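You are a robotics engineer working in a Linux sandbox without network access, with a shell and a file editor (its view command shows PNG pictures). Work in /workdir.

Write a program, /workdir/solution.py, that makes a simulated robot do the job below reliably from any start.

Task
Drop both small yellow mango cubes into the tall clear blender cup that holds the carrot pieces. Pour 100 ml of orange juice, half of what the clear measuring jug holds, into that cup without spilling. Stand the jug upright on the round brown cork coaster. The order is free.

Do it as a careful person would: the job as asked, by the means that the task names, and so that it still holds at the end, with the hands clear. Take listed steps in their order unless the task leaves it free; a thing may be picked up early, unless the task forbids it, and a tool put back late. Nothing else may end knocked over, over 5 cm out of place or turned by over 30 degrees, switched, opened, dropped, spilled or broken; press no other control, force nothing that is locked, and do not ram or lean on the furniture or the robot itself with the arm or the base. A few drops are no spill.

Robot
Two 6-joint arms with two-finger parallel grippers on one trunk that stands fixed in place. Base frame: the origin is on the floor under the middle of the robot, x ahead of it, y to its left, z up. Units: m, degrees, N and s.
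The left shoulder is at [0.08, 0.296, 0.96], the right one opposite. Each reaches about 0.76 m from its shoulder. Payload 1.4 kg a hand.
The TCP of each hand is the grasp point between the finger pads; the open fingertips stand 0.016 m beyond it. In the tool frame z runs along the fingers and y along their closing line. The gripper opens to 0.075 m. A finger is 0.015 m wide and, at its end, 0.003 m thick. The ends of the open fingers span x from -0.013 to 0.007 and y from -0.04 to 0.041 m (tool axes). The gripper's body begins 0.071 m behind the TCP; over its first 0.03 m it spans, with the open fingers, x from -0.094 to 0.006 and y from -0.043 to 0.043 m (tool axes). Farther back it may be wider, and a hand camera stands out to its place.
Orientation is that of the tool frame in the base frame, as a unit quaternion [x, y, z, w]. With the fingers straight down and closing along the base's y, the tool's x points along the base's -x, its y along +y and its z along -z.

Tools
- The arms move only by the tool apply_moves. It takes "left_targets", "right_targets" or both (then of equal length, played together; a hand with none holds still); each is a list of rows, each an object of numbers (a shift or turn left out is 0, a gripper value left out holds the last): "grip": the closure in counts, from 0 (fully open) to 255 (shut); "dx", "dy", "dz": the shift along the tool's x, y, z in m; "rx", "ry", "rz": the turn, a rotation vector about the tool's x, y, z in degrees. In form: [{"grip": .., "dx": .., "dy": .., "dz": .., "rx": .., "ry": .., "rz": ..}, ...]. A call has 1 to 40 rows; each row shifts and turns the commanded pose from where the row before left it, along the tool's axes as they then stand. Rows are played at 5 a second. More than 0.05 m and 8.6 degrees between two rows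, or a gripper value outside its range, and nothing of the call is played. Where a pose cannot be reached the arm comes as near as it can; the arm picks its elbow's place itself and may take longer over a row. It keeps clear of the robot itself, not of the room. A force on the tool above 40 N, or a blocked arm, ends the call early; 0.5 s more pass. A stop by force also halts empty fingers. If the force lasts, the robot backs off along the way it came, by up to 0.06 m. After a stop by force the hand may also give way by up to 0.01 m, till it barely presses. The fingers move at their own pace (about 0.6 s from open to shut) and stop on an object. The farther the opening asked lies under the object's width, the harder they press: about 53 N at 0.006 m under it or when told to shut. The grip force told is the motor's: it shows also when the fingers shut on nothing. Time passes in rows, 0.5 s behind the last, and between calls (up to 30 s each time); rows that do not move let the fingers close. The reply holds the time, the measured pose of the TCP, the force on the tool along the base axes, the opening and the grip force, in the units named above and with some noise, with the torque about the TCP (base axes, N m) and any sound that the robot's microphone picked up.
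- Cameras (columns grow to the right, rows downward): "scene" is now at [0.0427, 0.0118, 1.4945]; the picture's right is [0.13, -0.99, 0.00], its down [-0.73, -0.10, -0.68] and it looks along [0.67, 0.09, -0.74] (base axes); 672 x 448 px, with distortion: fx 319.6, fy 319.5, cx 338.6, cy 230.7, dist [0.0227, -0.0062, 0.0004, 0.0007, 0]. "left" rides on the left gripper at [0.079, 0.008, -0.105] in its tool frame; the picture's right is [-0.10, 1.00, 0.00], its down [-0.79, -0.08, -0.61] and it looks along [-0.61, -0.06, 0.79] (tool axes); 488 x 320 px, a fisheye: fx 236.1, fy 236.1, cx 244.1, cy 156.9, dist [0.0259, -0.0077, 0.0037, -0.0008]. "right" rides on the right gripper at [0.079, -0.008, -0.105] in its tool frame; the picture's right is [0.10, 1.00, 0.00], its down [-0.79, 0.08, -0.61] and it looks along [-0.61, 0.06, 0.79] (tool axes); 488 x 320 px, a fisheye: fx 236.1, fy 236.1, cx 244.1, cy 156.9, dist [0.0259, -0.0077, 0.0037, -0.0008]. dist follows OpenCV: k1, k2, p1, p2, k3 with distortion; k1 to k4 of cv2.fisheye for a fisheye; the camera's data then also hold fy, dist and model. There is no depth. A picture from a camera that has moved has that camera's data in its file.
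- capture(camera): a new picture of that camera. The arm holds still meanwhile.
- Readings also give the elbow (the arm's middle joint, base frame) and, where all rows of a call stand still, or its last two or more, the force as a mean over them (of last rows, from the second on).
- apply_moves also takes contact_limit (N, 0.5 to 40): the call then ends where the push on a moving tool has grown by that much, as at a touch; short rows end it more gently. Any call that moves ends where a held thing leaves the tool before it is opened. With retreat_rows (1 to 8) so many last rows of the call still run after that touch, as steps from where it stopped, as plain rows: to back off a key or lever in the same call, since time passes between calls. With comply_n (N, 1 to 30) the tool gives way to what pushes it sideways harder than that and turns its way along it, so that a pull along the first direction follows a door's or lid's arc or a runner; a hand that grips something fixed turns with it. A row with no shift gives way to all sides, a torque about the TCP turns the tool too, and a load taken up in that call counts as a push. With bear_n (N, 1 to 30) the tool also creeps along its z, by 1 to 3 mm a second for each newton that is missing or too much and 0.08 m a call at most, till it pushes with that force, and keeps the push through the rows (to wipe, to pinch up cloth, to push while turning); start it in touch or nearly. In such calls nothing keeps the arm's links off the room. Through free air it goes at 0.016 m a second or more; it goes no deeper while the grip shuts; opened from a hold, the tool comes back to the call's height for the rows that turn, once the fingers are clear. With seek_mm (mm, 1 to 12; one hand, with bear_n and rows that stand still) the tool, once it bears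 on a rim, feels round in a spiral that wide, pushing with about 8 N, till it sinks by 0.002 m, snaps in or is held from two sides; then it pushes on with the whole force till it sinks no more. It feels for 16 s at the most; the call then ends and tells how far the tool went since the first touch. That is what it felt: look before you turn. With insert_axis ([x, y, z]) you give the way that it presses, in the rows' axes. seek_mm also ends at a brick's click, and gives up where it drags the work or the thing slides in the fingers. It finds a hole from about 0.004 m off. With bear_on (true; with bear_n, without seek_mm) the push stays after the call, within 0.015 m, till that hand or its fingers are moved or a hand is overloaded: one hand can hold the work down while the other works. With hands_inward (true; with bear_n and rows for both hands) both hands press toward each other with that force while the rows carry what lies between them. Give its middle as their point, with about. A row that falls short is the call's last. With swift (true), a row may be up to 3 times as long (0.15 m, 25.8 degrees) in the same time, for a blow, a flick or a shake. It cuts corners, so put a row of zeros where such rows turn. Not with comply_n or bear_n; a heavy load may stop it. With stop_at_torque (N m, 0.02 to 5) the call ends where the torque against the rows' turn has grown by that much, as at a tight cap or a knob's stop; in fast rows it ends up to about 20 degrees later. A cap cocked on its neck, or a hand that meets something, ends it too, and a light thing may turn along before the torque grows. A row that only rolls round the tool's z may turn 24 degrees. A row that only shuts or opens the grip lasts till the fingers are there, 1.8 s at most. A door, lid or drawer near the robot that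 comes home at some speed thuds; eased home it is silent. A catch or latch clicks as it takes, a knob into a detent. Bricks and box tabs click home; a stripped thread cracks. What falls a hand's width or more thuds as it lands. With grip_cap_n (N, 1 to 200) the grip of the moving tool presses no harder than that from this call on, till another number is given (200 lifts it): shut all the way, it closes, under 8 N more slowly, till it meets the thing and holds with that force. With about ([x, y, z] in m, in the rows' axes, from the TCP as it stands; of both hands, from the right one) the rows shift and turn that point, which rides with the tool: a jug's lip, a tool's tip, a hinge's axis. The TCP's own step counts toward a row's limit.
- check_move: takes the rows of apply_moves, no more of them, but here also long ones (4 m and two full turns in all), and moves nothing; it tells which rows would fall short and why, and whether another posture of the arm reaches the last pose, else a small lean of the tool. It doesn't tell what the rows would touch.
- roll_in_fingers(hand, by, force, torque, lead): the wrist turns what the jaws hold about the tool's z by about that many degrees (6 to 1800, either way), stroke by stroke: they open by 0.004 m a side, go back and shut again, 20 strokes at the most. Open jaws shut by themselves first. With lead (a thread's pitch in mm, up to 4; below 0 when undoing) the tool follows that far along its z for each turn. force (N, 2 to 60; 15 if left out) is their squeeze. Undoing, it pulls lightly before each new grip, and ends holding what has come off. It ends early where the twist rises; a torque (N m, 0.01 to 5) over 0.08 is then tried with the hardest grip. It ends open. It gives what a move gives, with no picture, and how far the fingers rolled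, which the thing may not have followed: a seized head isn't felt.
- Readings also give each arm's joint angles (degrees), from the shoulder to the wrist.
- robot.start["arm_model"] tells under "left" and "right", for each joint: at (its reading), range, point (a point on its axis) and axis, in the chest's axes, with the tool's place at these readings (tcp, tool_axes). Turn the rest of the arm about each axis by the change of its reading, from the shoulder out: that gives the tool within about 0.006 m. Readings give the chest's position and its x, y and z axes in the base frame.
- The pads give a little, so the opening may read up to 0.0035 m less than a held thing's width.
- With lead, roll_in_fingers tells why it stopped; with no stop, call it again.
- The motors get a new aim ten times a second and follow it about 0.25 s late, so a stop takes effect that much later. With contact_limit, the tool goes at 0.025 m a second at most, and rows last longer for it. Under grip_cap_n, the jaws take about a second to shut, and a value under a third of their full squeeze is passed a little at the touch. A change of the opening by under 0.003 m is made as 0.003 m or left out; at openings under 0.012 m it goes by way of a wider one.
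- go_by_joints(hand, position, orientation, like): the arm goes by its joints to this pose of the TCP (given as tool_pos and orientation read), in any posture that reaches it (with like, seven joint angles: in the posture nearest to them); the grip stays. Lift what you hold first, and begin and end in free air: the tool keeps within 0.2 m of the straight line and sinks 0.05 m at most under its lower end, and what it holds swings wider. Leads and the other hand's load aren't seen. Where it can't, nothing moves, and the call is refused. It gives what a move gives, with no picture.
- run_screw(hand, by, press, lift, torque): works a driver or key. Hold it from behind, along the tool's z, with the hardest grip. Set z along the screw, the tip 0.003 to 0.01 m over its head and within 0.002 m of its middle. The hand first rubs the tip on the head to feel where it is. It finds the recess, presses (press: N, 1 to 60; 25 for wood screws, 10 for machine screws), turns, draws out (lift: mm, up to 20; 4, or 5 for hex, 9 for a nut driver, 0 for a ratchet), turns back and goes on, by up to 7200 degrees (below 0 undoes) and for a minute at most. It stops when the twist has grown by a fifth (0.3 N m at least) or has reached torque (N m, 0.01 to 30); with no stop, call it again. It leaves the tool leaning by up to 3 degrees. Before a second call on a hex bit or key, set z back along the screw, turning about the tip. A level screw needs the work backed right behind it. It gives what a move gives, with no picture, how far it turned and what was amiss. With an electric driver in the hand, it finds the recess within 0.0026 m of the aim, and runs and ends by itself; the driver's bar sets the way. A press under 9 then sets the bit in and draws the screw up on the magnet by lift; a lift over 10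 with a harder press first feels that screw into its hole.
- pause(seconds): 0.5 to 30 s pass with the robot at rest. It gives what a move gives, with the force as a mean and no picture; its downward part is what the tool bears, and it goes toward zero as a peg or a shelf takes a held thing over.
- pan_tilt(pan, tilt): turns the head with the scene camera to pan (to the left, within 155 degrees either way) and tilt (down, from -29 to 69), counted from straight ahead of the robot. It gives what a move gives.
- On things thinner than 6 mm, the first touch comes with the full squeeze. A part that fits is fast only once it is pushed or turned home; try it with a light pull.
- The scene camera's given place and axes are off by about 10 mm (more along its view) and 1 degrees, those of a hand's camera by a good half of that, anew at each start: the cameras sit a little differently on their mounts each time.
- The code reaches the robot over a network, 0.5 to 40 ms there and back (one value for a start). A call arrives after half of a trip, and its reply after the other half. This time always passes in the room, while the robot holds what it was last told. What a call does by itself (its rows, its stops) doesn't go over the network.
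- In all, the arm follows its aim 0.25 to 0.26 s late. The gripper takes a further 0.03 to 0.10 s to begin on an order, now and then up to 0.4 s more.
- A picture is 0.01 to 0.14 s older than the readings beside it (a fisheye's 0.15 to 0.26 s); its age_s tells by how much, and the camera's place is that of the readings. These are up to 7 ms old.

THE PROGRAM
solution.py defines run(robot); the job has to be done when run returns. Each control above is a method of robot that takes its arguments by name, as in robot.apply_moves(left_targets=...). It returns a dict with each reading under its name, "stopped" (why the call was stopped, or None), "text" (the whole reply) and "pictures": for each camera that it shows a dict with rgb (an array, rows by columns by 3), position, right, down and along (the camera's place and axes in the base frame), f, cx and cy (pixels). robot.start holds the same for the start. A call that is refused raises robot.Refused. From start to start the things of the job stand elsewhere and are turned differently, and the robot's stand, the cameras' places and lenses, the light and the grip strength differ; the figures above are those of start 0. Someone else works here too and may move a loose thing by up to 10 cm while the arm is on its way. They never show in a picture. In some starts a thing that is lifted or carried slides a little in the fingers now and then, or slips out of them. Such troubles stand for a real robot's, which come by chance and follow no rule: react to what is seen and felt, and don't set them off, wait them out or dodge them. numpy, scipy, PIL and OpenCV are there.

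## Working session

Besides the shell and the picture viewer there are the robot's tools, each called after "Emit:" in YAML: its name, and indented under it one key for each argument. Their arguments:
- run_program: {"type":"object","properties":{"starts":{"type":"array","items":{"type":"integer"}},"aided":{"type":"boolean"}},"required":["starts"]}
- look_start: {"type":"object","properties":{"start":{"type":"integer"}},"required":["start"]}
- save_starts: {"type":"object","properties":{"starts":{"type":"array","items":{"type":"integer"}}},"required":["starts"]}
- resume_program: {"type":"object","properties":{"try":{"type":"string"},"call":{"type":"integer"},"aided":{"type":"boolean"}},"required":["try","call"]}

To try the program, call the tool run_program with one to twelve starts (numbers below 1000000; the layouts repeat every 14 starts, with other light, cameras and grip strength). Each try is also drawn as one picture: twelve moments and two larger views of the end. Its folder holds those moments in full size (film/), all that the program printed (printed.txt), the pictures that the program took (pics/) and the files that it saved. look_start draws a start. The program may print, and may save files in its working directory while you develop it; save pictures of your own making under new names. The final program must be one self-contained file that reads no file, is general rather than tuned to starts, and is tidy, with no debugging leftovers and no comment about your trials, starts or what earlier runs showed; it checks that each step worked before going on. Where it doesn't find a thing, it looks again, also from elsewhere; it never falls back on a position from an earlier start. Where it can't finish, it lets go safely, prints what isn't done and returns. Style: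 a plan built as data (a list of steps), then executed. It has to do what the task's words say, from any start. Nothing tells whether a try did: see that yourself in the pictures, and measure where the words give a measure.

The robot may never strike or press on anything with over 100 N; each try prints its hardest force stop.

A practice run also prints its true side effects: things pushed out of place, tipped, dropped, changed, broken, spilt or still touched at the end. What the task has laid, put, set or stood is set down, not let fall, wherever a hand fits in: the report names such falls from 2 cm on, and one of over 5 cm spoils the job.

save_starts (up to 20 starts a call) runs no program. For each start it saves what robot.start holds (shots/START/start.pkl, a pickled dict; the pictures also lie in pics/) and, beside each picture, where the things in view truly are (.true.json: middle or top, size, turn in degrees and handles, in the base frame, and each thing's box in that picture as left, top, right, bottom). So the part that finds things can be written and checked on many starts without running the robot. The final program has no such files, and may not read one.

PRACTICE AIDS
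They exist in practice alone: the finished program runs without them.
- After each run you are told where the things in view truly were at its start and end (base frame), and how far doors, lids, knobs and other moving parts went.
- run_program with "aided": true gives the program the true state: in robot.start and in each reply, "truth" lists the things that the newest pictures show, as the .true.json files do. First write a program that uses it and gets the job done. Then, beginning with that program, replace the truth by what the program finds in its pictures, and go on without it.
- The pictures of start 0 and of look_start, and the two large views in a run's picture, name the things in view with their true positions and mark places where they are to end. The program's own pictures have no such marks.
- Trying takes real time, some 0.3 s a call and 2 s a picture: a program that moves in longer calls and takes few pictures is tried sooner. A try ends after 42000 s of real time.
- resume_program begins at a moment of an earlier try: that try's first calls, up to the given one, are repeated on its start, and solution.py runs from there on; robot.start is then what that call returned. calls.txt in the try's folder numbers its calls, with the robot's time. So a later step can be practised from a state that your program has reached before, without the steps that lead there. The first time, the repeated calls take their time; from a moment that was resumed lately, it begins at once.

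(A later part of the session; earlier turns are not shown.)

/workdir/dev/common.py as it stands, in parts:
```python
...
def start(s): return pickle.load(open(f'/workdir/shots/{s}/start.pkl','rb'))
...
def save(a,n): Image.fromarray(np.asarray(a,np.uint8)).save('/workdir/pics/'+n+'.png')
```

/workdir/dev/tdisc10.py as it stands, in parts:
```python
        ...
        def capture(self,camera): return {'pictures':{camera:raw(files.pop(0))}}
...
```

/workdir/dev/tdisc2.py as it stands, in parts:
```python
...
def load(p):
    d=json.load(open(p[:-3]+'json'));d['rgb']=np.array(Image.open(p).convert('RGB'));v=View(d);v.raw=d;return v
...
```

```bash
cd /workdir; ls runs/059_start73 runs/059_start73/pics | head -120; cut -c1-160 runs/059_start73/calls.txt | head -120
```

```text
runs/059_start73:
calls.txt
film
film.png
pics
printed.txt
solution.py

runs/059_start73/pics:
000_left.json
000_left.png
000_right.json
000_right.png
000_scene.json
000_scene.png
001_left.json
001_left.png
003_left.json
003_left.png
005_left.json
005_left.png
006_right.json
006_right.png
009_right.json
009_right.png
011_right.json
011_right.png
013_scene.json
013_scene.png
014_scene.json
014_scene.png
018_right.json
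018_right.png
021_right.json
021_right.png
036_right.json
036_right.png
037_scene.json
037_scene.png
044_scene.json
044_scene.png
046_right.json
046_right.png
050_right.json
050_right.png
074_right.json
074_right.png
075_scene.json
075_scene.png
082_scene.json
082_scene.png
083_scene.json
083_scene.png
084_scene.json
084_scene.png
088_left.json
088_left.png
090_left.json
090_left.png
095_left.json
095_left.png
096_scene.json
096_scene.png
097_right.json
097_right.png
101_left.json
101_left.png
106_left.json
106_left.png
109_left.json
109_left.png
115_left.json
115_left.png
116_right.json
116_right.png
125_left.json
125_left.png
126_right.json
126_right.png
132_left.json
132_left.png
133_right.json
133_right.png
135_right.json
135_right.png
140_right.json
140_right.png
143_right.json
143_right.png
145_right.json
145_right.png
147_right.json
147_right.png
150_right.json
150_right.png
152_left.json
152_left.png
153_right.json
153_right.png
155_right.json
155_right.png
160_left.json
160_left.png
164_left.json
164_left.png
172_scene.json
172_scene.png
173_scene.json
173_scene.png
174_scene.json
174_scene.png
177_left.json
177_left.png
179_left.json
179_left.png
185_right.json
185_right.png
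186_scene.json
186_scene.png
187_left.json
1 0.1 s capture
2 2.1 s apply_moves
3 2.1 s capture
4 4.1 s apply_moves
5 4.1 s capture
6 4.2 s capture
7 6.6 s apply_moves
8 6.6 s capture
9 8.6 s apply_moves
10 8.6 s capture
11 9.8 s pan_tilt
12 9.8 s capture
13 13.1 s capture
14 15.3 s apply_moves
15 19.1 s apply_moves
16 19.1 s capture
17 21.8 s apply_moves
18 23.3 s apply_moves
19 23.3 s capture
20 25.1 s apply_moves
21 26.3 s apply_moves
22 27.4 s apply_moves
23 28.5 s apply_moves
24 30.2 s apply_moves
25 31.5 s apply_moves
26 33.0 s apply_moves
27 34.5 s apply_moves
28 36.4 s apply_moves
29 39.0 s apply_moves
30 40.7 s apply_moves
31 40.7 s capture
32 41.2 s capture
33 42.9 s apply_moves
34 44.2 s apply_moves
35 45.3 s apply_moves
36 46.8 s apply_moves
37 51.4 s apply_moves
38 51.4 s capture
39 56.1 s apply_moves
40 56.1 s capture
41 59.4 s apply_moves
42 60.9 s apply_moves
43 61.0 s capture
44 62.9 s apply_moves
45 64.0 s apply_moves
46 65.1 s apply_moves
47 66.2 s apply_moves
48 68.2 s apply_moves
49 70.1 s apply_moves
50 71.6 s apply_moves
51 73.1 s apply_moves
52 74.6 s apply_moves
53 76.1 s apply_moves
54 77.6 s apply_moves
55 79.4 s apply_moves
56 80.8 s apply_moves
57 82.0 s apply_moves
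58 83.6 s apply_moves
59 85.5 s apply_moves
60 89.0 s apply_moves
61 90.8 s apply_moves
62 90.8 s capture
63 91.3 s capture
64 93.0 s apply_moves
65 94.1 s apply_moves
66 95.2 s apply_moves
67 96.5 s apply_moves
68 101.1 s apply_moves
69 101.1 s capture
70 102.2 s capture
71 103.3 s capture
72 108.7 s apply_moves
73 112.3 s apply_moves
74 112.3 s capture
75 115.7 s apply_moves
76 115.7 s capture
77 120.5 s apply_moves
78 122.5 s apply_moves
79 123.8 s apply_moves
80 123.8 s capture
81 124.8 s capture
82 124.9 s capture
83 126.6 s apply_moves
84 127.7 s apply_moves
85 129.2 s apply_moves
86 129.3 s capture
87 130.9 s apply_moves
88 133.0 s apply_moves
89 135.1 s apply_moves
90 135.1 s capture
91 141.2 s apply_moves
92 141.2 s capture
93 143.6 s apply_moves
94 146.9 s apply_moves
95 150.0 s apply_moves
96 151.5 s apply_moves
97 151.5 s capture
98 152.3 s capture
99 154.4 s apply_moves
100 155.7 s apply_moves
101 157.0 s apply_moves
102 158.3 s apply_moves
103 159.6 s apply_moves
104 160.9 s apply_moves
105 162.2 s apply_moves
106 162.2 s capture
107 162.9 s capture
108 165.0 s apply_moves
109 166.5 s apply_moves
110 168.0 s apply_moves
111 169.9 s apply_moves
112 169.9 s capture
113 170.8 s capture
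114 174.2 s apply_moves
115 174.2 s capture
116 177.5 s apply_moves
117 180.2 s apply_moves
118 184.6 s apply_moves
119 184.6 s capture
120 188.5 s apply_moves
```

```bash
cd /workdir; python -c "
from PIL import Image
d='runs/059_start73/pics/'
ims=[Image.open(d+n+'.png').convert('RGB') for n in ['018_right','021_right','036_right','046_right','050_right','074_right']]
W,H=ims[0].size
S=Image.new('RGB',(3*W,2*H))
for i,m in enumerate(ims): S.paste(m,((i%3)*W,(i//3)*H))
S.save('pics/z73.png')
"; cd dev; cat verify.py; ls; cat griptest*.py | head -80
```

```text
from lab import *
from cuplev2 import height
from PIL import Image
import os
def load(f):
    p=json.load(open(f[:-4]+'.json'));p['rgb']=np.array(Image.open(f).convert('RGB'));v=View(p);v.raw=p;return v
def crop(v,X,w,h,size):
    c=v.pixels(X);im=cv2.getRectSubPix(v.raw['rgb'],(w,h),(float(c[0]),float(c[1])))
    return cv2.resize(np.ascontiguousarray(im[::-1,::-1]) if v.fisheye else im,size,interpolation=cv2.INTER_CUBIC)
rows=[]
for d in sorted(sum([glob.glob(f'/workdir/runs/{p}') for p in sys.argv[1:]],[])):
    run=os.path.basename(d);F=sorted(glob.glob(d+'/pics/*.png'))
    S=load([f for f in F if 'scene' in f and abs(json.load(open(f[:-4]+'.json'))['along'][1])<.05][-1]);S0=load([f for f in F if 'scene' in f][2]);cup=find_cup(S0)
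    t,b=height(S,cup)
    print(run,'cup level %.1f mm -> about %.0f ml'%(t-b,95+(t-b-48.4)))
    H=[(f,np.array(json.load(open(f[:-4]+'.json'))['position'])) for f in F if 'scene' not in f]
    W=[f for f,p in H if sum(norm(p-q)<.002 for _,q in H)>=7 and f>F[len(F)//2]]
    a,z=load(W[-9 if len(W)>9 else 2]),load(W[-1])
    ims=[crop(S,at(cup,.93)+[0,-.06,0],270,170,(445,280)),crop(S,at(cup,1.0),56,76,(206,280)),crop(a,at(cup,.985),84,104,(226,280))]
    im=np.hstack(ims);cv2.putText(im,run,(3,14),0,.5,(0,255,0));rows.append(im)
save(cv2.resize(tile(rows,2),None,fx=.85,fy=.85,interpolation=cv2.INTER_AREA),'z')
base.py
beside.py
carrystats.py
common.py
cupalarm.png
cupcal.py
cuplev.py
cuplev2.py
discs.pkl
discs2.pkl
discs3.pkl
discs4.pkl
dump.py
e1.py
e2.py
e3.py
e4.py
e5.py
ed.py
ends.py
gf.py
gripstats.py
gripstats2.py
gripstatsA.py
gripstatsE.py
griptest.py
griptest2.py
griptest3.py
gs.py
hooks.py
inspect.pkl
jugtest.py
kin.py
lab.py
lint.py
lips.py
located.pkl
mk5.py
nocubes.py
old
one.py
onlycubes.py
p1.py
p2.py
p3.py
p4.py
p5.py
parts
resume.py
s49_cube.png
s62.png
shallow.py
shape.py
short.sh
slide.py
t.py
t0.py
t1.py
t10.py
t11.py
t12.py
t13.py
t2.py
t20.py
t21.pkl
t21.py
t3.py
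t4.py
t49.py
t5.py
t57.py
t57b.py
t6.py
t60.py
t62.py
t62b.py
t68.py
t7.py
t8.py
t9.py
tall.py
tcup.py
tcup2.py
tdepth.py
tdisc.py
tdisc10.py
tdisc2.py
tdisc3.py
tdisc4.py
tdisc5.py
tdisc6.py
tdisc7.py
tdisc8.py
tdisc9.py
v2.pkl
v62.pkl
verify.py
vis.py
import numpy as np
from scipy.spatial.transform import Rotation
WAY, COUNT, SIDE = 'shut1', 50, 'right'
def run(robot):
    def g(widths, cap, tail=1):
        rows = [{'grip': round(255 * (1 - w / .075))} for w in widths] + [{'dz': 0.}] * tail
        return robot.apply_moves(**{SIDE + '_targets': rows}, grip_cap_n=cap)
    R = Rotation.from_quat(robot.start[SIDE + '_orientation']).as_matrix()
    ahead = R[:, 2] * [1, 1, 0]
    ahead = R.T @ ahead / np.linalg.norm(ahead)
    def move(d):
        robot.apply_moves(**{SIDE + '_targets': [dict(zip(('dx', 'dy', 'dz'), (d * ahead).tolist()))]})
    via = list(np.arange(.0324, .012, -.00324))
    w, cap = {'stepped3': (via + [0], 3), 'stepped1': (via + [0], 1), 'shut1': ([0], 1), 'shut1.5': ([0], 1.5), 'shut2': ([0], 2)}[WAY]
    out, first = [], None
    for k in range(COUNT):
        r = g(w, cap)
        o, f = r[SIDE + '_opening'], r[SIDE + '_finger_force']
        out.append(f"{o*1000:.1f}/{f:.1f}")
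        if o < .012:
            break
        free = o + f / 5000
        first = first or free
        if free < first - .0015:
            move(-.008); g([.046], 200); move(.008)
        else:
            g([.046], 200)
    print(WAY, ' '.join(out))
import numpy as np
AIM, SIDE = .019, 'right'
def run(robot):
    def g(widths, cap, tail=1):
        rows = [{'grip': round(255 * (1 - w / .075))} for w in widths] + [{'dz': 0.}] * tail
        return robot.apply_moves(**{SIDE + '_targets': rows}, grip_cap_n=cap)
    for w in AIM + .00324 * np.arange(3, -1, -1):
        r = g([w], 200)
        print(f"{w*1000:.1f}:{r[SIDE+'_opening']*1000:.1f}/{r[SIDE+'_finger_force']:.1f}", end=' ')
    r = robot.pause(seconds=3)
    print(f"then {r[SIDE+'_opening']*1000:.1f}/{r[SIDE+'_finger_force']:.1f}")
import numpy as np
WANT, COUNT, SIDE = 6, 14, 'right'
def run(robot):
    def g(widths, cap, tail=1):
        rows = [{'grip': round(255 * (1 - w / .075))} for w in widths] + [{'dz': 0.}] * tail
        return robot.apply_moves(**{SIDE + '_targets': rows}, grip_cap_n=cap)
    for k in range(COUNT):
        w = .0285 - .0003 * k
        while w > .012:
            r = g([w + .007, w], 200)
            f = r[SIDE + '_finger_force']
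            if f > .3 or w < .022:
                print(f"{w*1000:.1f}:{r[SIDE+'_opening']*1000:.1f}/{f:.1f}", end=' ')
            if f > WANT - 2:
                break
            w -= min(.0015, (WANT - f) / 3500)
        print('|', end=' ')
        if w <= .012:
            break
        g([.046], 200)
```

View /workdir/pics/z73.png

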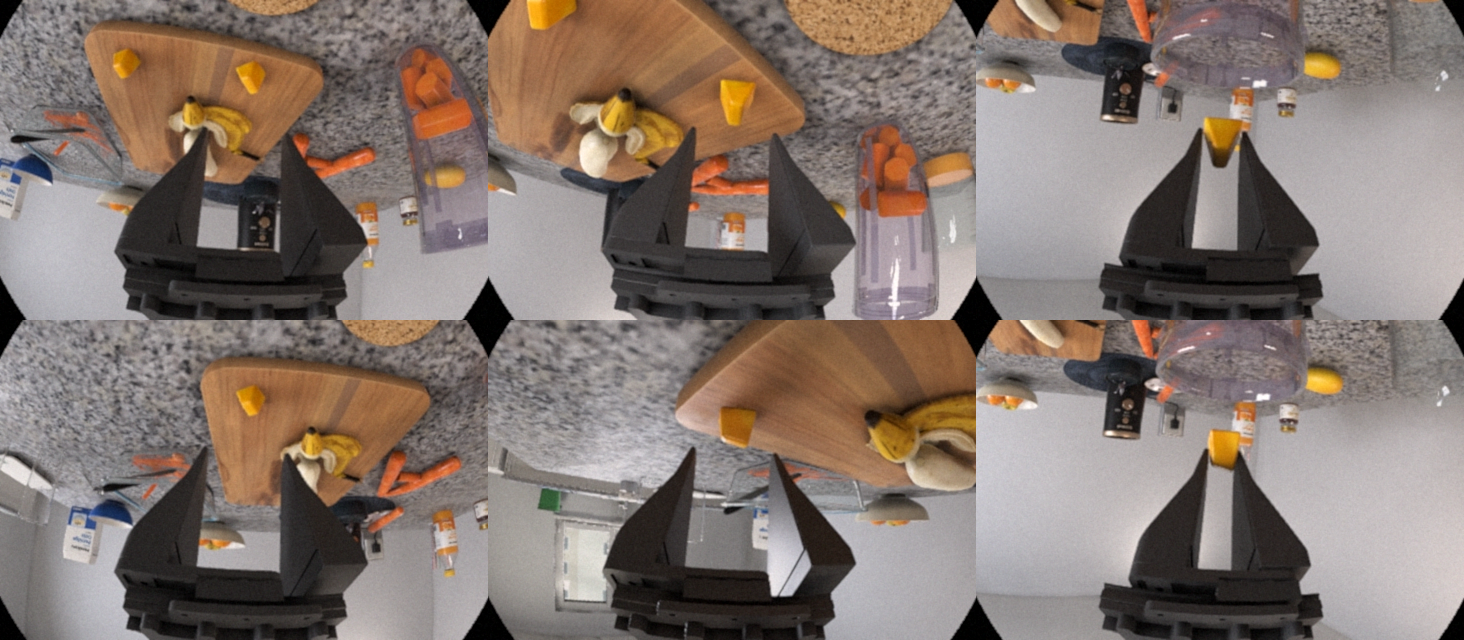

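```bash
cd /workdir; cat > solution.py <<'E'
def run(robot):
    s = robot.start
    print({k: s[k] for k in ('right_opening', 'right_finger_force', 'right_force', 'right_tool_pos')})
    print(s['text'][:200])
    raise SystemError('test only')
E
```

```text
(no output)
```

Emit:
resume_program:
  try: "059_start73"
  call: 37

```text
start 73: the program crashed; ended at 51 s after 0 calls; force stops 0; side effects: none; picture: runs/060_start73/film.png
truly, at the start (base frame, m): mango piece middle [0.603, -0.217, 0.933], turned 136.0 degrees; blender cup middle [0.53, -0.051, 0.995], turned -90.0 degrees; mango piece middle [0.614, -0.34, 0.932], turned 119.0 degrees; measuring jug middle [0.428, 0.115, 0.972], turned -114.0 degrees; coaster middle [0.5, -0.231, 0.903], turned 102.0 degrees; top island utensil unit drawer middle [0.552, 0.28, 0.78], slid to 0.0 (shut 0.0, open 0.475); carrot piece middle [0.521, -0.046, 0.938], turned -39.0 degrees; carrot piece middle [0.548, -0.04, 0.964], turned 22.0 degrees; carrot piece middle [0.523, -0.057, 0.961], turned -5.0 degrees; carrot piece middle [0.523, -0.064, 0.985], turned 64.0 degrees; carrot piece middle [0.522, -0.051, 0.915], turned 5.0 degrees; mango middle [0.729, 0.302, 0.926], turned -21.0 degrees; carrot piece middle [0.544, -0.047, 0.914], turned 5.0 degrees; carrot piece middle [0.542, -0.066, 0.941], turned 12.0 degrees
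truly, at the end (base frame, m): mango piece middle [0.534, -0.028, 0.985], turned 172.0 degrees; blender cup middle [0.53, -0.051, 0.995], turned -90.0 degrees; mango piece middle [0.614, -0.34, 0.932], turned 119.0 degrees; measuring jug middle [0.428, 0.115, 0.972], turned -114.0 degrees; coaster middle [0.5, -0.231, 0.903], turned 102.0 degrees
truly, parts that move: top island utensil unit drawer slides from 0 (shut) to 475 (open) mm: 0 at the start, 0 to 0 on the way, 0 at the end
{'right_opening': 0.0461, 'right_finger_force': 0.0, 'right_force': [0.8, 1.3, -0.1], 'right_tool_pos': [0.2355, -0.4755, 1.1104]}
clock: 51.4
left_tool_pos: [0.2452, 0.4778, 1.1113]
left_orientation: [0.088, 0.951, -0.007, 0.297]
left_force: [0.6, -0.7, -0.1]
left_wrist_torque: [-0.03, 0.02, 0.02]
left_opening: 0.075
left_finger
Traceback (most recent call last):
  File "solution.py", line 5, in run
    raise SystemError('test only')
SystemError: test only
```

```bash
cd /workdir; cat solution.py | head; md5sum solution.py dev/old/solution_final_d.py; ls runs | tail -3
```

```text
def run(robot):
    s = robot.start
    print({k: s[k] for k in ('right_opening', 'right_finger_force', 'right_force', 'right_tool_pos')})
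    print(s['text'][:200])
    raise SystemError('test only')
5c75c2887ba638c14e6acf9bd91d46af  solution.py
33850e4517d2649c3e8ed5aca4fab108  dev/old/solution_final_d.py
059_start77
059_start78
060_start73
```

Emit:
resume_program:
  try: "059_start73"
  call: 55

```text
start 73: the program crashed; ended at 79 s after 0 calls; force stops 0; side effects: mango cube broken; picture: runs/061_start73/film.png
truly, at the start (base frame, m): mango piece middle [0.603, -0.217, 0.933], turned 136.0 degrees; blender cup middle [0.53, -0.051, 0.995], turned -90.0 degrees; mango piece middle [0.614, -0.34, 0.932], turned 119.0 degrees; measuring jug middle [0.428, 0.115, 0.972], turned -114.0 degrees; coaster middle [0.5, -0.231, 0.903], turned 102.0 degrees; top island utensil unit drawer middle [0.552, 0.28, 0.78], slid to 0.0 (shut 0.0, open 0.475); carrot piece middle [0.521, -0.046, 0.938], turned -39.0 degrees; carrot piece middle [0.548, -0.04, 0.964], turned 22.0 degrees; carrot piece middle [0.523, -0.057, 0.961], turned -5.0 degrees; carrot piece middle [0.523, -0.064, 0.985], turned 64.0 degrees; carrot piece middle [0.522, -0.051, 0.915], turned 5.0 degrees; mango middle [0.729, 0.302, 0.926], turned -21.0 degrees; carrot piece middle [0.544, -0.047, 0.914], turned 5.0 degrees; carrot piece middle [0.542, -0.066, 0.941], turned 12.0 degrees
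truly, at the end (base frame, m): mango piece middle [0.534, -0.028, 0.985], turned 172.0 degrees; blender cup middle [0.53, -0.051, 0.995], turned -90.0 degrees; mango piece middle [0.613, -0.34, 0.932], turned 118.0 degrees; measuring jug middle [0.428, 0.115, 0.972], turned -114.0 degrees; coaster middle [0.5, -0.231, 0.903], turned 102.0 degrees; banana peel middle [0.732, -0.216, 0.936], turned -90.0 degrees; foot end of the peeled banana middle [0.738, -0.258, 0.942], turned 104.0 degrees; lower middle banana chunk middle [0.774, -0.25, 0.94], turned 104.0 degrees; chopping board middle [0.78, -0.263, 0.911], turned -90.0 degrees; upper middle banana chunk middle [0.811, -0.241, 0.938], turned 104.0 degrees; banana tip middle [0.849, -0.228, 0.936], turned 104.0 degrees; vegetable peeler middle [0.807, -0.54, 0.943], turned -150.0 degrees; carrot piece middle [0.523, -0.064, 0.985], turned 64.0 degrees; glass dish middle [0.856, -0.492, 0.934], turned -85.0 degrees; carrot piece middle [0.523, -0.057, 0.961], turned -5.0 degrees; carrot piece middle [0.522, -0.051, 0.915], turned 5.0 degrees
truly, parts that move: top island utensil unit drawer slides from 0 (shut) to 475 (open) mm: 0 at the start, 0 to 0 on the way, 0 at the end
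{'right_opening': 0.0198, 'right_finger_force': 0.1, 'right_force': [-0.2, 0.0, 0.3], 'right_tool_pos': [0.6115, -0.3369, 0.9514]}
clock: 79.4
left_tool_pos: [0.2452, 0.478, 1.1115]
left_orientation: [0.088, 0.951, -0.007, 0.297]
left_force: [0.6, -0.6, 0.1]
left_mean force: [0.05, -0.6, -0.57]
left_wrist_torque: [0.02, 0.02, 0.0
Traceback (most recent call last):
  File "solution.py", line 5, in run
    raise SystemError('test only')
SystemError: test only
```

Emit:
resume_program:
  try: "059_start73"
  call: 57

```text
start 73: the program crashed; ended at 82 s after 0 calls; force stops 0; side effects: mango cube broken; mango cube is still touched; picture: runs/062_start73/film.png
truly, at the start (base frame, m): mango piece middle [0.603, -0.217, 0.933], turned 136.0 degrees; blender cup middle [0.53, -0.051, 0.995], turned -90.0 degrees; mango piece middle [0.614, -0.34, 0.932], turned 119.0 degrees; measuring jug middle [0.428, 0.115, 0.972], turned -114.0 degrees; coaster middle [0.5, -0.231, 0.903], turned 102.0 degrees; top island utensil unit drawer middle [0.552, 0.28, 0.78], slid to 0.0 (shut 0.0, open 0.475); carrot piece middle [0.521, -0.046, 0.938], turned -39.0 degrees; carrot piece middle [0.548, -0.04, 0.964], turned 22.0 degrees; carrot piece middle [0.523, -0.057, 0.961], turned -5.0 degrees; carrot piece middle [0.523, -0.064, 0.985], turned 64.0 degrees; carrot piece middle [0.522, -0.051, 0.915], turned 5.0 degrees; mango middle [0.729, 0.302, 0.926], turned -21.0 degrees; carrot piece middle [0.544, -0.047, 0.914], turned 5.0 degrees; carrot piece middle [0.542, -0.066, 0.941], turned 12.0 degrees
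truly, at the end (base frame, m): mango piece middle [0.534, -0.028, 0.985], turned 172.0 degrees; blender cup middle [0.53, -0.051, 0.995], turned -90.0 degrees; mango piece middle [0.614, -0.34, 0.932], turned 118.0 degrees; measuring jug middle [0.428, 0.115, 0.972], turned -114.0 degrees; coaster middle [0.5, -0.231, 0.903], turned 102.0 degrees; banana peel middle [0.732, -0.216, 0.936], turned -90.0 degrees; foot end of the peeled banana middle [0.738, -0.258, 0.942], turned 104.0 degrees; lower middle banana chunk middle [0.774, -0.25, 0.94], turned 104.0 degrees; chopping board middle [0.78, -0.263, 0.911], turned -90.0 degrees; upper middle banana chunk middle [0.811, -0.241, 0.938], turned 104.0 degrees; banana tip middle [0.849, -0.228, 0.936], turned 104.0 degrees; vegetable peeler middle [0.807, -0.54, 0.943], turned -150.0 degrees; glass dish middle [0.856, -0.492, 0.934], turned -85.0 degrees; carrot piece middle [0.523, -0.064, 0.985], turned 64.0 degrees; carrot piece middle [0.523, -0.057, 0.961], turned -5.0 degrees; carrot piece middle [0.522, -0.051, 0.915], turned 5.0 degrees
truly, parts that move: top island utensil unit drawer slides from 0 (shut) to 475 (open) mm: 0 at the start, 0 to 0 on the way, 0 at the end
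{'right_opening': 0.0163, 'right_finger_force': 1.0, 'right_force': [1.2, 0.2, 0.9], 'right_tool_pos': [0.6116, -0.3371, 0.9515]}
clock: 82.0
left_tool_pos: [0.2452, 0.478, 1.1115]
left_orientation: [0.088, 0.951, -0.007, 0.297]
left_force: [0.6, -0.6, 0.1]
left_mean force: [0.0, -0.59, -0.57]
left_wrist_torque: [0.02, 0.02, 0.0
Traceback (most recent call last):
  File "solution.py", line 5, in run
    raise SystemError('test only')
SystemError: test only
```

Emit:
resume_program:
  try: "059_start73"
  call: 54

```text
start 73: the program crashed; ended at 78 s after 0 calls; force stops 0; side effects: none; picture: runs/063_start73/film.png
truly, at the start (base frame, m): mango piece middle [0.603, -0.217, 0.933], turned 136.0 degrees; blender cup middle [0.53, -0.051, 0.995], turned -90.0 degrees; mango piece middle [0.614, -0.34, 0.932], turned 119.0 degrees; measuring jug middle [0.428, 0.115, 0.972], turned -114.0 degrees; coaster middle [0.5, -0.231, 0.903], turned 102.0 degrees; top island utensil unit drawer middle [0.552, 0.28, 0.78], slid to 0.0 (shut 0.0, open 0.475); carrot piece middle [0.521, -0.046, 0.938], turned -39.0 degrees; carrot piece middle [0.548, -0.04, 0.964], turned 22.0 degrees; carrot piece middle [0.523, -0.057, 0.961], turned -5.0 degrees; carrot piece middle [0.523, -0.064, 0.985], turned 64.0 degrees; carrot piece middle [0.522, -0.051, 0.915], turned 5.0 degrees; mango middle [0.729, 0.302, 0.926], turned -21.0 degrees; carrot piece middle [0.544, -0.047, 0.914], turned 5.0 degrees; carrot piece middle [0.542, -0.066, 0.941], turned 12.0 degrees
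truly, at the end (base frame, m): mango piece middle [0.534, -0.028, 0.985], turned 172.0 degrees; blender cup middle [0.53, -0.051, 0.995], turned -90.0 degrees; mango piece middle [0.613, -0.34, 0.932], turned 118.0 degrees; measuring jug middle [0.428, 0.115, 0.972], turned -114.0 degrees; coaster middle [0.5, -0.231, 0.903], turned 102.0 degrees; banana peel middle [0.732, -0.216, 0.936], turned -90.0 degrees; foot end of the peeled banana middle [0.738, -0.258, 0.942], turned 104.0 degrees; lower middle banana chunk middle [0.774, -0.25, 0.94], turned 104.0 degrees; chopping board middle [0.78, -0.263, 0.911], turned -90.0 degrees; upper middle banana chunk middle [0.811, -0.241, 0.938], turned 104.0 degrees; banana tip middle [0.849, -0.228, 0.936], turned 104.0 degrees; vegetable peeler middle [0.807, -0.54, 0.943], turned -150.0 degrees; carrot piece middle [0.523, -0.064, 0.985], turned 64.0 degrees; glass dish middle [0.856, -0.492, 0.934], turned -85.0 degrees; carrot piece middle [0.523, -0.057, 0.961], turned -5.0 degrees; carrot piece middle [0.522, -0.051, 0.915], turned 5.0 degrees
truly, parts that move: top island utensil unit drawer slides from 0 (shut) to 475 (open) mm: 0 at the start, 0 to 0 on the way, 0 at the end
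{'right_opening': 0.0211, 'right_finger_force': 0.1, 'right_force': [0.0, 0.0, 0.4], 'right_tool_pos': [0.6115, -0.3369, 0.9514]}
clock: 77.6
left_tool_pos: [0.2452, 0.478, 1.1115]
left_orientation: [0.088, 0.951, -0.007, 0.297]
left_force: [0.6, -0.6, 0.1]
left_mean force: [0.03, -0.63, -0.6]
left_wrist_torque: [0.02, 0.02, 0.0
Traceback (most recent call last):
  File "solution.py", line 5, in run
    raise SystemError('test only')
SystemError: test only
```

```bash
cd /workdir; python - <<'E'
import json
print(json.load(open('runs/059_start73/pics/050_right.json')))
E
ls runs/062_start73 runs/062_start73/pics | head -30
```

```text
{'position': [0.5348, -0.2232, 0.9881], 'right': [0.8137, 0.5775, -0.0672], 'down': [0.1344, -0.0744, 0.9882], 'along': [0.5656, -0.813, -0.1382], 'f': 236.1, 'cx': 244.1, 'cy': 156.9, 'fy': 236.1, 'dist': [0.0259, -0.0077, 0.0037, -0.0008], 'model': 'fisheye', 'age_s': 0.228}
runs/062_start73:
calls.txt
film
film.png
printed.txt
solution.pyls: cannot access 'runs/062_start73/pics': No such file or directory
```

```bash
cd /workdir/dev; for f in gripstats.py gripstats2.py gripstatsA.py gripstatsE.py gs.py gf.py; do echo "== $f"; head -45 $f; done; cd ..; grep -l "grip_cap_n=cap" runs/*/solution.py | while read f; do d=$(dirname $f); echo "== $d"; head -c 700 $d/printed.txt; echo; done | head -120
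```

```text
== gripstats.py


# ---- practice only: compare ways of gripping a cube
PICKS, ROUNDS = 6, 2
def _g(arm, widths, cap):
    rows = [{'grip': round(255 * (1 - w / .075))} for w in widths] + [{'dz': 0.}]
    with suppress(Trouble):
        arm._send(rows, [arm.command] * len(rows), grip_cap_n=cap)
    return float(arm.sense('opening')), float(arm.sense('finger_force'))

def _probe(arm, cap, back, step, rng, stop=1.5):
    _g(arm, [.032], 3)
    w, last = .0245 + step * rng.random(), (0, 0)
    while w > .012:
        o, f = _g(arm, [w + back, w] if back else [w], cap)
        if f > stop:
            break
        last = o, f
        w -= step
    return o, f, w, last

METHODS = {
    'A': lambda arm, rng: _g(arm, list(np.arange(.0324, .012, -.00324)) + [0], 3) + (0, (0, 0)),
    'B': lambda arm, rng: _probe(arm, 3, 0, .00324, rng),
    'C': lambda arm, rng: _probe(arm, 3, .005, .0015, rng),
    'D': lambda arm, rng: _probe(arm, 200, .0043, .001, rng),
}

def run(robot):
    import json
    job, rng, log = Job(robot), np.random.default_rng(), []
    job.calibrate()
    plain = Arm.grip
    def grip(arm, opening, force=200, via=()):
        if not len(via):
            return plain(arm, opening, force, via)
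        for i, m in enumerate(np.concatenate([rng.permutation(list(METHODS)) for _ in range(ROUNDS)])):
            if i:
                plain(arm, PINCH)
            t = job.reading['clock']
            o, f, w, last = METHODS[m](arm, rng)
            log.append(dict(pick=pick, m=str(m), o=o, f=f, w=w, last=last, t=job.reading['clock'] - t))
            if o < .0125:
                break
        return o
== gripstats2.py


# ---- practice only: many pinches of the cubes
PICKS, ROUNDS = 8, 5
def run(robot):
    import json
    job, log = Job(robot), []
    job.calibrate()
    plain = Arm.pinch
    def pinch(arm):
        for i in range(ROUNDS):
            if i:
                arm.grip(PINCH)
            t = job.reading['clock']
            plain(arm)
            log.append(dict(pick=pick, m='C', o=float(arm.sense('opening')), f=float(arm.sense('finger_force')), t=job.reading['clock'] - t))
            if log[-1]['f'] < 1:
                break
    Arm.pinch = pinch
    for pick in range(PICKS):
        try:
            view = job.survey()
            job.tried = []
            cubes = sorted(job.loose_cubes(view), key=lambda p: p[0])
            job.pick_cube(cubes[pick % len(cubes)], view.T[:3, 3])
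            arm = next(arm for arm in job.arms if arm.cube is not None)
            log[-1]['lifted'] = float(arm.sense('opening')), float(arm.sense('finger_force'))
            job.put_cube_back(arm)
        except Exception as e:
            log.append(dict(pick=pick, err=repr(e)))
            for arm in job.arms:
                arm.cube = None
        json.dump(log, open('grips.json', 'w'))
== gripstatsA.py


# ---- practice only: many pinches of the cubes
PICKS, ROUNDS = 8, 5
def run(robot):
    import json
    job, log = Job(robot), []
    job.calibrate()
    plain = lambda arm: arm.grip(0, 3, list(np.arange(.0324, .012, -.00324)))
    def pinch(arm):
        for i in range(ROUNDS):
            if i:
                arm.grip(PINCH)
            t = job.reading['clock']
            plain(arm)
            log.append(dict(pick=pick, m='A', o=float(arm.sense('opening')), f=float(arm.sense('finger_force')), t=job.reading['clock'] - t))
            if log[-1]['o'] < .009:
                break
    Arm.pinch = pinch
    for pick in range(PICKS):
        try:
            view = job.survey()
            job.tried = []
            cubes = sorted(job.loose_cubes(view), key=lambda p: p[0])
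            job.pick_cube(cubes[pick % len(cubes)], view.T[:3, 3])
            arm = next(arm for arm in job.arms if arm.cube is not None)
            log[-1]['lifted'] = float(arm.sense('opening')), float(arm.sense('finger_force'))
            job.put_cube_back(arm)
        except Exception as e:
            log.append(dict(pick=pick, err=repr(e)))
            for arm in job.arms:
                arm.cube = None
        json.dump(log, open('grips.json', 'w'))
== gripstatsE.py


# ---- practice only: many pinches of the cubes
PICKS, ROUNDS = 8, 5
def run(robot):
    import json
    job, log = Job(robot), []
    job.calibrate()
    seq = []
    def plain(arm):
        seq.clear()
        for opening in np.arange(.0278, .0125, -.0012):
            arm.grip(opening, 2, [opening + .005])
            seq.append((opening, float(arm.sense('opening')), float(arm.sense('finger_force'))))
            if arm.sense('finger_force') > 1.5:
                break
    def pinch(arm):
        for i in range(ROUNDS):
            if i:
                arm.grip(PINCH)
            t = job.reading['clock']
            plain(arm)
            log.append(dict(pick=pick, m='E', seq=list(seq), o=float(arm.sense('opening')), f=float(arm.sense('finger_force')), t=job.reading['clock'] - t))
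            if log[-1]['f'] < 1:
                break
    Arm.pinch = pinch
    for pick in range(PICKS):
        try:
            view = job.survey()
            job.tried = []
            cubes = sorted(job.loose_cubes(view), key=lambda p: p[0])
            job.pick_cube(cubes[pick % len(cubes)], view.T[:3, 3])
            arm = next(arm for arm in job.arms if arm.cube is not None)
            log[-1]['lifted'] = float(arm.sense('opening')), float(arm.sense('finger_force'))
            job.put_cube_back(arm)
        except Exception as e:
            log.append(dict(pick=pick, err=repr(e)))
            for arm in job.arms:
                arm.cube = None
        json.dump(log, open('grips.json', 'w'))
== gs.py
import json, glob, sys, numpy as np
by = {}
for p in sorted(sum((glob.glob(f'/workdir/runs/{g}/**/grips.json', recursive=True) for g in sys.argv[1].split(',')), [])):
    log = json.load(open(p))
    if len(sys.argv) > 2:
        print(p.split('/')[3])
        for k in sorted({e['pick'] for e in log}):
            print(' ', k, ' '.join(e['err'] if 'err' in e else f"{e['m']}{e['o']*1000:.1f}/{e['f']:.1f}" + (f" ^{e['lifted'][0]*1000:.1f}/{e['lifted'][1]:.1f}" if 'lifted' in e else '') for e in log if e['pick'] == k))
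    for e in log:
        if 'm' in e and e['o'] > .0125:
            by.setdefault(e['m'], []).append(e['f'])
for m in sorted(by):
    f = np.sort(by[m]); print(m, len(f), 'pct 5/25/50/75/90', np.percentile(f, [5, 25, 50, 75, 90]).round(1), 'top', f[-7:])
== gf.py
from lab import *
for run in sys.argv[1:]:
  for side in ('left','right'):
    last=None;out=[]
    for c in calls(run):
        if side+'_opening' in c and .001<c[side+'_opening']<.012:
            x=(c[side+'_opening'],c[side+'_finger_force'])
            if last is None or abs(x[0]-last[0])>.00025 or abs(x[1]-last[1])>3: out.append(f"#{c['n']} t{c['clock']} {x[0]*1e3:.1f}mm {x[1]}N"); last=x
        elif side+'_opening' in c: last=None
    print(run,side,'; '.join(out))
== runs/020_start5
soft 123.7 0.0078 36.1 
firm 124.8 0.0078 35.7 
open 125.9 0.0308 0.0 
soft 128.4 0.0078 37.8 
firm 129.6 0.0078 37.6 
open 130.7 0.0308 0.0 
soft 133.0 0.0081 4.4 
firm 134.2 0.0076 37.5 
open 135.3 0.0305 0.0 
soft 137.6 0.0078 26.1 
firm 138.7 0.0078 26.3 
open 139.9 0.0308 0.0 
pos238 141.2 0.0078 41.7 
open 142.3 0.0308 0.0 
pos240 143.7 0.0078 40.9 
open 144.8 0.0308 0.1 
pos242 146.4 0.0078 30.0 
open 147.5 0.0308 0.1 
Traceback (most recent call last):
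  File "solution.p
== runs/021_start23
steps3 5.7/3.2/19 1.9/2.4/20 6.5/2.5/19 3.6/2.6/19 6.6/2.5/19 3.9/2.3/19 6.7/2.5/19 3.6/2.4/18 5.3/2.5/18 6.3/2.6/18 3.5/2.3/19 2.2/2.6/18 1.5/2.9/0 32.0/3.0/0 0.0/3.0/0 31.9/3.0/0 0.2/3.0/0 0.1/3.0/0 32.6/2.9/0 0.1/3.3/0 0.1/2.9/0 32.1/3.1/0 0.0/2.9/0 32.1/3.1/0 0.2/3.0/0
shut1 0.0/3.1/0 0.0/3.0/0 32.3/2.9/0 0.2/2.9/0 32.0/3.1/0 0.1/3.1/0 32.7/3.1/0 0.1/2.9/0 0.0/2.9/0 0.0/2.9/0 0.0/2.9/0 0.0/2.9/0 32.7/3.0/0 0.0/2.9/0 30.9/3.0/0 0.1/2.9/0 0.1/2.9/0 32.0/2.9/0 0.0/2.9/0 0.1/2.9/0 32.1/2.9/0 0.1/3.0/0 0.1/2.9/0 0.1/3.0/0 0.0/2.9/0
shut2 32.3/3.2/0 31.9/2.9/0 0.0/3.0/0 0.0/2.9/0 0.1/3.0/0 31.5/2.9/0 0.1/2.9/0 31.9/2.9/0 32.4/2.9/0 0.0/3.1/0 0.0/2.9/0 32.4/3.2/0 30.7/2.9/0 32.7/3.0/0 0.0/2.9/0
== runs/022_start23
Traceback (most recent call last):
  File "solution.py", line 21, in run
    go([d, Z]); go([{'grip': 130}, Z], grip_cap_n=200); go([{k: -2 * v for k, v in d.items()}, Z, d])
                                                        ~~^^^^^^^^^^^^^^^^^^^^^^^^^^^^^^^^^^^^^^^^^^^
  File "solution.py", line 9, in go
    r = robot.apply_moves(right_targets=rows, **k); R.append(r)
== runs/033_start40
stepped3 21.6/2.8 21.9/1.9 21.3/3.0 20.5/6.2 21.3/3.7 20.5/5.8 18.9/6.0 19.7/3.6 18.9/5.9 19.7/3.7 19.2/3.4 17.3/6.3 18.9/2.8 18.4/3.7 15.4/5.4 0.0/45.0
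shut1 0.0/0.1 0.0/45.2 0.0/45.2 0.0/46.0 0.0/0.1 0.0/39.2 0.0/27.3 0.0/45.3 0.0/0.0 0.0/37.8 0.0/45.2 0.0/24.9 0.0/0.1 0.0/1.1 0.0/32.6 0.0/26.0
shut3 0.0/0.1 0.0/0.0 0.0/29.2 0.0/41.0 0.0/45.1 0.0/25.8 0.0/44.9 0.0/41.4 0.0/1.3 0.0/0.0 0.0/30.9 0.0/43.6 0.0/0.0 0.0/45.1 0.0/45.8 0.0/45.7
near_shut1 0.0/45.7 0.0/0.0 0.0/28.7 0.0/45.5 0.0/28.3 0.0/45.2 0.0/45.0 0.0/45.7 0.0/0.0 0.0/44.9 0.0/0.1 0.0/29.5 0.0/45.3 0.0/1.9 0.0/45.6 0.0/28.4

== runs/034_start40
stepped3 19.2/6.0/3.3 17.3/5.1/3.6 15.7/6.8/3.9 15.7/5.8/3.1 15.4/5.8/3.1 14.9/6.5/3.7 15.9/3.5/3.2 14.6/7.2/3.7 15.1/3.0/3.1
shut1 19.4/2.0/2.8 18.6/1.3/2.7 15.7/6.0/3.5 15.4/5.7/4.1 15.1/6.3/3.5 15.7/4.7/3.0 16.2/2.3/2.9 15.9/1.2/2.9 15.4/1.5/3.0
shut3 18.9/2.7/2.8 17.8/2.6/2.8 15.7/5.8/3.3 15.4/5.6/3.0 15.1/7.2/3.7 14.3/13.2/3.0 15.9/3.6/2.9 15.4/4.1/2.9 0.8/0.1/4.4
to20cap3 21.1/0.0/2.3 20.8/0.0/2.3 18.6/0.1/2.3 18.6/0.1/2.5 18.1/0.1/3.0 19.2/0.0/2.3 20.8/0.1/2.4 20.5/0.1/2.4
to19cap1 19.2/2.3/2.6 18.1/1.5/2.5 17.5/0.0/2.6 17.5/0.0/2.5 18.1/0.1/2.5 18.4/0.0/2.5 18.9/0.1/2.5 17.5/0.1/2.5

== runs/035_start40
air 200 0.004 +0.1/1.1 +0.0/1.2 -0.3/1.3 +0.7/1.2 -0.5/1.3 +0.5/1.1 -0.6/1.4 +0.4/1.3 +0.4/1.5 +0.3/1.4 +0.2/1.3 +0.2/1.3 +0.1/1.2 +0.3/1.3 -0.1/1.2 -0.2/1.1
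air 200 0.007 -0.2/1.5 -0.2/1.6 -0.3/1.1 -0.1/1.5 -0.2/1.6 -0.3/1.3 -0.4/1.5 -0.2/1.6 -0.4/1.3 -0.2/1.5 -0.3/1.8 -0.4/1.3 -0.2/1.5 -0.3/1.6 -0.4/1.3 -0.4/1.5
air 9 0.004 +0.7/1.4 +1.7/1.1 -1.4/1.1 +0.7/1.2 +1.4/1.4 -0.5/1.1 +0.5/1.1 +1.5/1.6 +0.4/1.3 +1.4/1.3 -0.6/1.2 +0.2/1.1 -0.2/1.4 +0.5/1.1 +1.5/1.4 -0.4/1.1
air 9 0.007 +0.7/1.5 -0.5/1.6 +0.5/1.1 +0.4/1.5 +0.6/1.2 -0.3/1.3 -0.1/1.5 +0.9/1.6 +0.9/1.5 +0.8/1.6 +0.8/1.5 -0.1/1.5 -0.2/1.6 +0.8/1.5 +1.0/1.5 +0.9/1.6
air 5 0.004 +0.9/1.3 -1.0/1.3 +0.8/1.4 -1.2/1.5 +0.9/1.3 -1.1/1.4 +0.7/1
== runs/037_start40
shut1 21.6/2.8 21.9/2.7 18.1/12.4 16.5/20.3 16.2/21.3 18.1/1.4 18.4/0.8 17.0/4.1 16.7/4.1 15.4/3.4 16.2/5.5 14.6/5.3 16.2/3.7 16.5/1.2 15.4/5.2 14.3/5.7 9.2/24.7

== runs/038_start40
28.7:28.9/0.0 25.5:25.9/0.0 22.2:22.1/0.6 19.0:19.2/11.3 then 19.2/11.8

== runs/039_start40
27.7:28.1/0.0 24.5:24.0/0.0 21.2:21.3/1.2 18.0:18.4/0.1 then 18.4/0.1

== runs/040_start40
22.5:22.1/0.7 21.0:20.5/8.0 | 22.2:22.4/1.1 20.8:21.1/3.6 20.1:19.7/11.3 | 21.9:21.9/1.5 20.6:20.3/8.6 | 21.6:21.6/2.4 20.6:21.3/3.1 19.7:19.7/0.1 18.2:18.6/0.1 16.7:16.7/1.2 15.4:14.9/8.9 | 21.3:20.8/0.1 19.8:20.0/0.1 18.3:18.1/0.1 16.8:17.0/0.1 15.3:15.7/3.9 14.7:14.9/0.0 13.2:13.0/0.3 | 
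== runs/041_start40
22.5:22.1/0.8 21.0:20.0/7.4 20.3:20.8/4.4 18.8:20.0/8.1 | 22.2:22.4/1.1 20.7:21.1/5.1 19.3:20.5/7.9 18.7:20.3/10.9 | 
== runs/042_start40

== runs/042_start43

== runs/042_start46
```

```bash
cd /workdir; cat > solution.py <<'E'
def run(robot):
    t = robot.start['clock']
    def g(widths, cap, tail=1):
        nonlocal t
        rows = [{'grip': round(255 * (1 - w / .075))} for w in widths] + [{'dz': 0.}] * tail
        r = robot.apply_moves(right_targets=rows, grip_cap_n=cap)
        print(widths, round(r['clock'] - t, 2), r['right_opening'], r['right_finger_force'])
        t = r['clock']
    g([.0244, .0194], 2)
    raise SystemError('test only')
E
```

```text
(no output)
```

Emit:
resume_program:
  try: "059_start73"
  call: 54

```text
start 73: the program crashed; ended at 79 s after 1 calls; force stops 0; side effects: mango cube broken; picture: runs/064_start73/film.png
truly, at the start (base frame, m): mango piece middle [0.603, -0.217, 0.933], turned 136.0 degrees; blender cup middle [0.53, -0.051, 0.995], turned -90.0 degrees; mango piece middle [0.614, -0.34, 0.932], turned 119.0 degrees; measuring jug middle [0.428, 0.115, 0.972], turned -114.0 degrees; coaster middle [0.5, -0.231, 0.903], turned 102.0 degrees; top island utensil unit drawer middle [0.552, 0.28, 0.78], slid to 0.0 (shut 0.0, open 0.475); carrot piece middle [0.521, -0.046, 0.938], turned -39.0 degrees; carrot piece middle [0.548, -0.04, 0.964], turned 22.0 degrees; carrot piece middle [0.523, -0.057, 0.961], turned -5.0 degrees; carrot piece middle [0.523, -0.064, 0.985], turned 64.0 degrees; carrot piece middle [0.522, -0.051, 0.915], turned 5.0 degrees; mango middle [0.729, 0.302, 0.926], turned -21.0 degrees; carrot piece middle [0.544, -0.047, 0.914], turned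 5.0 degrees; carrot piece middle [0.542, -0.066, 0.941], turned 12.0 degrees
truly, at the end (base frame, m): mango piece middle [0.534, -0.028, 0.985], turned 172.0 degrees; blender cup middle [0.53, -0.051, 0.995], turned -90.0 degrees; mango piece middle [0.613, -0.34, 0.932], turned 118.0 degrees; measuring jug middle [0.428, 0.115, 0.972], turned -114.0 degrees; coaster middle [0.5, -0.231, 0.903], turned 102.0 degrees; banana peel middle [0.732, -0.216, 0.936], turned -90.0 degrees; foot end of the peeled banana middle [0.738, -0.258, 0.942], turned 104.0 degrees; lower middle banana chunk middle [0.774, -0.25, 0.94], turned 104.0 degrees; chopping board middle [0.78, -0.263, 0.911], turned -90.0 degrees; upper middle banana chunk middle [0.811, -0.241, 0.938], turned 104.0 degrees; banana tip middle [0.849, -0.228, 0.936], turned 104.0 degrees; vegetable peeler middle [0.807, -0.54, 0.943], turned -150.0 degrees; carrot piece middle [0.523, -0.064, 0.985], turned 64.0 degrees; glass dish middle [0.856, -0.492, 0.934], turned -85.0 degrees; carrot piece middle [0.523, -0.057, 0.961], turned -5.0 degrees; carrot piece middle [0.522, -0.051, 0.915], turned 5.0 degrees
truly, parts that move: top island utensil unit drawer slides from 0 (shut) to 475 (open) mm: 0 at the start, 0 to 0 on the way, 0 at the end
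[0.0244, 0.0194] 1.8 0.0198 0.1
Traceback (most recent call last):
  File "solution.py", line 10, in run
    raise SystemError('test only')
SystemError: test only
```

```bash
cd /workdir; cat > dev/probe73.py <<'E'
import time
def run(robot):
    t0 = robot.start['clock']
    def show(name, r):
        print(name, round(r['clock'] - t0, 2), r.get('right_opening'), r.get('right_finger_force'), end=' | ')
    def g(widths, cap, tail=1, nudge=False):
        rows = [{'grip': round(255 * (1 - w / .075))} for w in widths] + [{'dz': 0.}] * tail
        if nudge:
            rows[len(widths) - 1]['rz'] = .02
        show(widths, robot.apply_moves(right_targets=rows, grip_cap_n=cap))
    def watch(n, dt=.03):
        for _ in range(n):
            time.sleep(dt)
            show('', robot.capture(camera='right'))
    BODY
    raise SystemError('test only')
E
sed 's/BODY/g([.0244, .0194], 2, 0, True); watch(14)/' dev/probe73.py > solution.py
```

```text
(no output)
```

Emit:
resume_program:
  try: "059_start73"
  call: 54

```text
start 73: the program crashed; ended at 79 s after 2 calls; force stops 0; side effects: mango cube broken; picture: runs/065_start73/film.png
truly, at the start (base frame, m): mango piece middle [0.603, -0.217, 0.933], turned 136.0 degrees; blender cup middle [0.53, -0.051, 0.995], turned -90.0 degrees; mango piece middle [0.614, -0.34, 0.932], turned 119.0 degrees; measuring jug middle [0.428, 0.115, 0.972], turned -114.0 degrees; coaster middle [0.5, -0.231, 0.903], turned 102.0 degrees; top island utensil unit drawer middle [0.552, 0.28, 0.78], slid to 0.0 (shut 0.0, open 0.475); carrot piece middle [0.521, -0.046, 0.938], turned -39.0 degrees; carrot piece middle [0.548, -0.04, 0.964], turned 22.0 degrees; carrot piece middle [0.523, -0.057,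 0.961], turned -5.0 degrees; carrot piece middle [0.523, -0.064, 0.985], turned 64.0 degrees; carrot piece middle [0.522, -0.051, 0.915], turned 5.0 degrees; mango middle [0.729, 0.302, 0.926], turned -21.0 degrees; carrot piece middle [0.544, -0.047, 0.914], turned 5.0 degrees; carrot piece middle [0.542, -0.066, 0.941], turned 12.0 degrees
truly, at the end (base frame, m): mango piece middle [0.534, -0.028, 0.985], turned 172.0 degrees; blender cup middle [0.53, -0.051, 0.995], turned -90.0 degrees; mango piece middle [0.614, -0.34, 0.932], turned 117.0 degrees; measuring jug middle [0.428, 0.115, 0.972], turned -114.0 degrees; coaster middle [0.5, -0.231, 0.903], turned 102.0 degrees; banana peel middle [0.732, -0.216, 0.936], turned -90.0 degrees; foot end of the peeled banana middle [0.738, -0.258, 0.942], turned 104.0 degrees; lower middle banana chunk middle [0.774, -0.25, 0.94], turned 104.0 degrees; chopping board middle [0.78, -0.263, 0.911], turned -90.0 degrees; upper middle banana chunk middle [0.811, -0.241, 0.938], turned 104.0 degrees; banana tip middle [0.849, -0.228, 0.936], turned 104.0 degrees; vegetable peeler middle [0.807, -0.54, 0.943], turned -150.0 degrees; glass dish middle [0.856, -0.492, 0.934], turned -85.0 degrees; carrot piece middle [0.523, -0.064, 0.985], turned 64.0 degrees; carrot piece middle [0.523, -0.057, 0.961], turned -5.0 degrees; carrot piece middle [0.522, -0.051, 0.915], turned 5.0 degrees
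truly, parts that move: top island utensil unit drawer slides from 0 (shut) to 475 (open) mm: 0 at the start, 0 to 0 on the way, 0 at the end
[0.0244, 0.0194] 1.6 0.0198 0.1 | Traceback (most recent call last):
  File "<frozen runpy>", line 203, in _run_module_as_main
  File "<frozen runpy>", line 88, in _run_code
  File "solution.py", line 15, in run
    g([.0244, .0194], 2, 0, True); watch(14)
                                   ~~~~~^^^^
  File "solution.py", line 14, in watch
    show('', robot.capture(camera='right'))
    ~~~~^^^^^^^^^^^^^^^^^^^^^^^^^^^^^^^^^^^
  File "solution.py", line 5, in show
    print(name, round(r['clock'] - t0, 2), r.get('right_opening'), r.get('right_finger_force'), end=' | ')
                      ~^^^^^^^^^
KeyError: 'clock'
```

```bash
cd /workdir; sed 's/BODY/g([.0244], 2, 0); g([.0194], 2, 1)/' dev/probe73.py > solution.py
```

```text
(no output)
```

Emit:
resume_program:
  try: "059_start73"
  call: 54

```text
start 73: the program crashed; ended at 80 s after 2 calls; force stops 0; side effects: mango cube is still touched; picture: runs/066_start73/film.png
truly, at the start (base frame, m): mango piece middle [0.603, -0.217, 0.933], turned 136.0 degrees; blender cup middle [0.53, -0.051, 0.995], turned -90.0 degrees; mango piece middle [0.614, -0.34, 0.932], turned 119.0 degrees; measuring jug middle [0.428, 0.115, 0.972], turned -114.0 degrees; coaster middle [0.5, -0.231, 0.903], turned 102.0 degrees; top island utensil unit drawer middle [0.552, 0.28, 0.78], slid to 0.0 (shut 0.0, open 0.475); carrot piece middle [0.521, -0.046, 0.938], turned -39.0 degrees; carrot piece middle [0.548, -0.04, 0.964], turned 22.0 degrees; carrot piece middle [0.523, -0.057, 0.961], turned -5.0 degrees; carrot piece middle [0.523, -0.064, 0.985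], turned 64.0 degrees; carrot piece middle [0.522, -0.051, 0.915], turned 5.0 degrees; mango middle [0.729, 0.302, 0.926], turned -21.0 degrees; carrot piece middle [0.544, -0.047, 0.914], turned 5.0 degrees; carrot piece middle [0.542, -0.066, 0.941], turned 12.0 degrees
truly, at the end (base frame, m): mango piece middle [0.534, -0.028, 0.985], turned 172.0 degrees; blender cup middle [0.53, -0.051, 0.995], turned -90.0 degrees; mango piece middle [0.614, -0.34, 0.932], turned 118.0 degrees; measuring jug middle [0.428, 0.115, 0.972], turned -114.0 degrees; coaster middle [0.5, -0.231, 0.903], turned 102.0 degrees; banana peel middle [0.732, -0.216, 0.936], turned -90.0 degrees; foot end of the peeled banana middle [0.738, -0.258, 0.942], turned 104.0 degrees; lower middle banana chunk middle [0.774, -0.25, 0.94], turned 104.0 degrees; chopping board middle [0.78, -0.263, 0.911], turned -90.0 degrees; upper middle banana chunk middle [0.811, -0.241, 0.938], turned 104.0 degrees; banana tip middle [0.849, -0.228, 0.936], turned 104.0 degrees; vegetable peeler middle [0.807, -0.54, 0.943], turned -150.0 degrees; carrot piece middle [0.523, -0.064, 0.985], turned 64.0 degrees; glass dish middle [0.856, -0.492, 0.934], turned -85.0 degrees; carrot piece middle [0.523, -0.057, 0.961], turned -5.0 degrees; carrot piece middle [0.522, -0.051, 0.915], turned 5.0 degrees
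truly, parts that move: top island utensil unit drawer slides from 0 (shut) to 475 (open) mm: 0 at the start, 0 to 0 on the way, 0 at the end
[0.0244] 1.2 0.0242 0.1 | [0.0194] 2.2 0.0182 10.5 | Traceback (most recent call last):
  File "<frozen runpy>", line 203, in _run_module_as_main
  File "<frozen runpy>", line 88, in _run_code
  File "solution.py", line 16, in run
    raise SystemError('test only')
SystemError: test only
```

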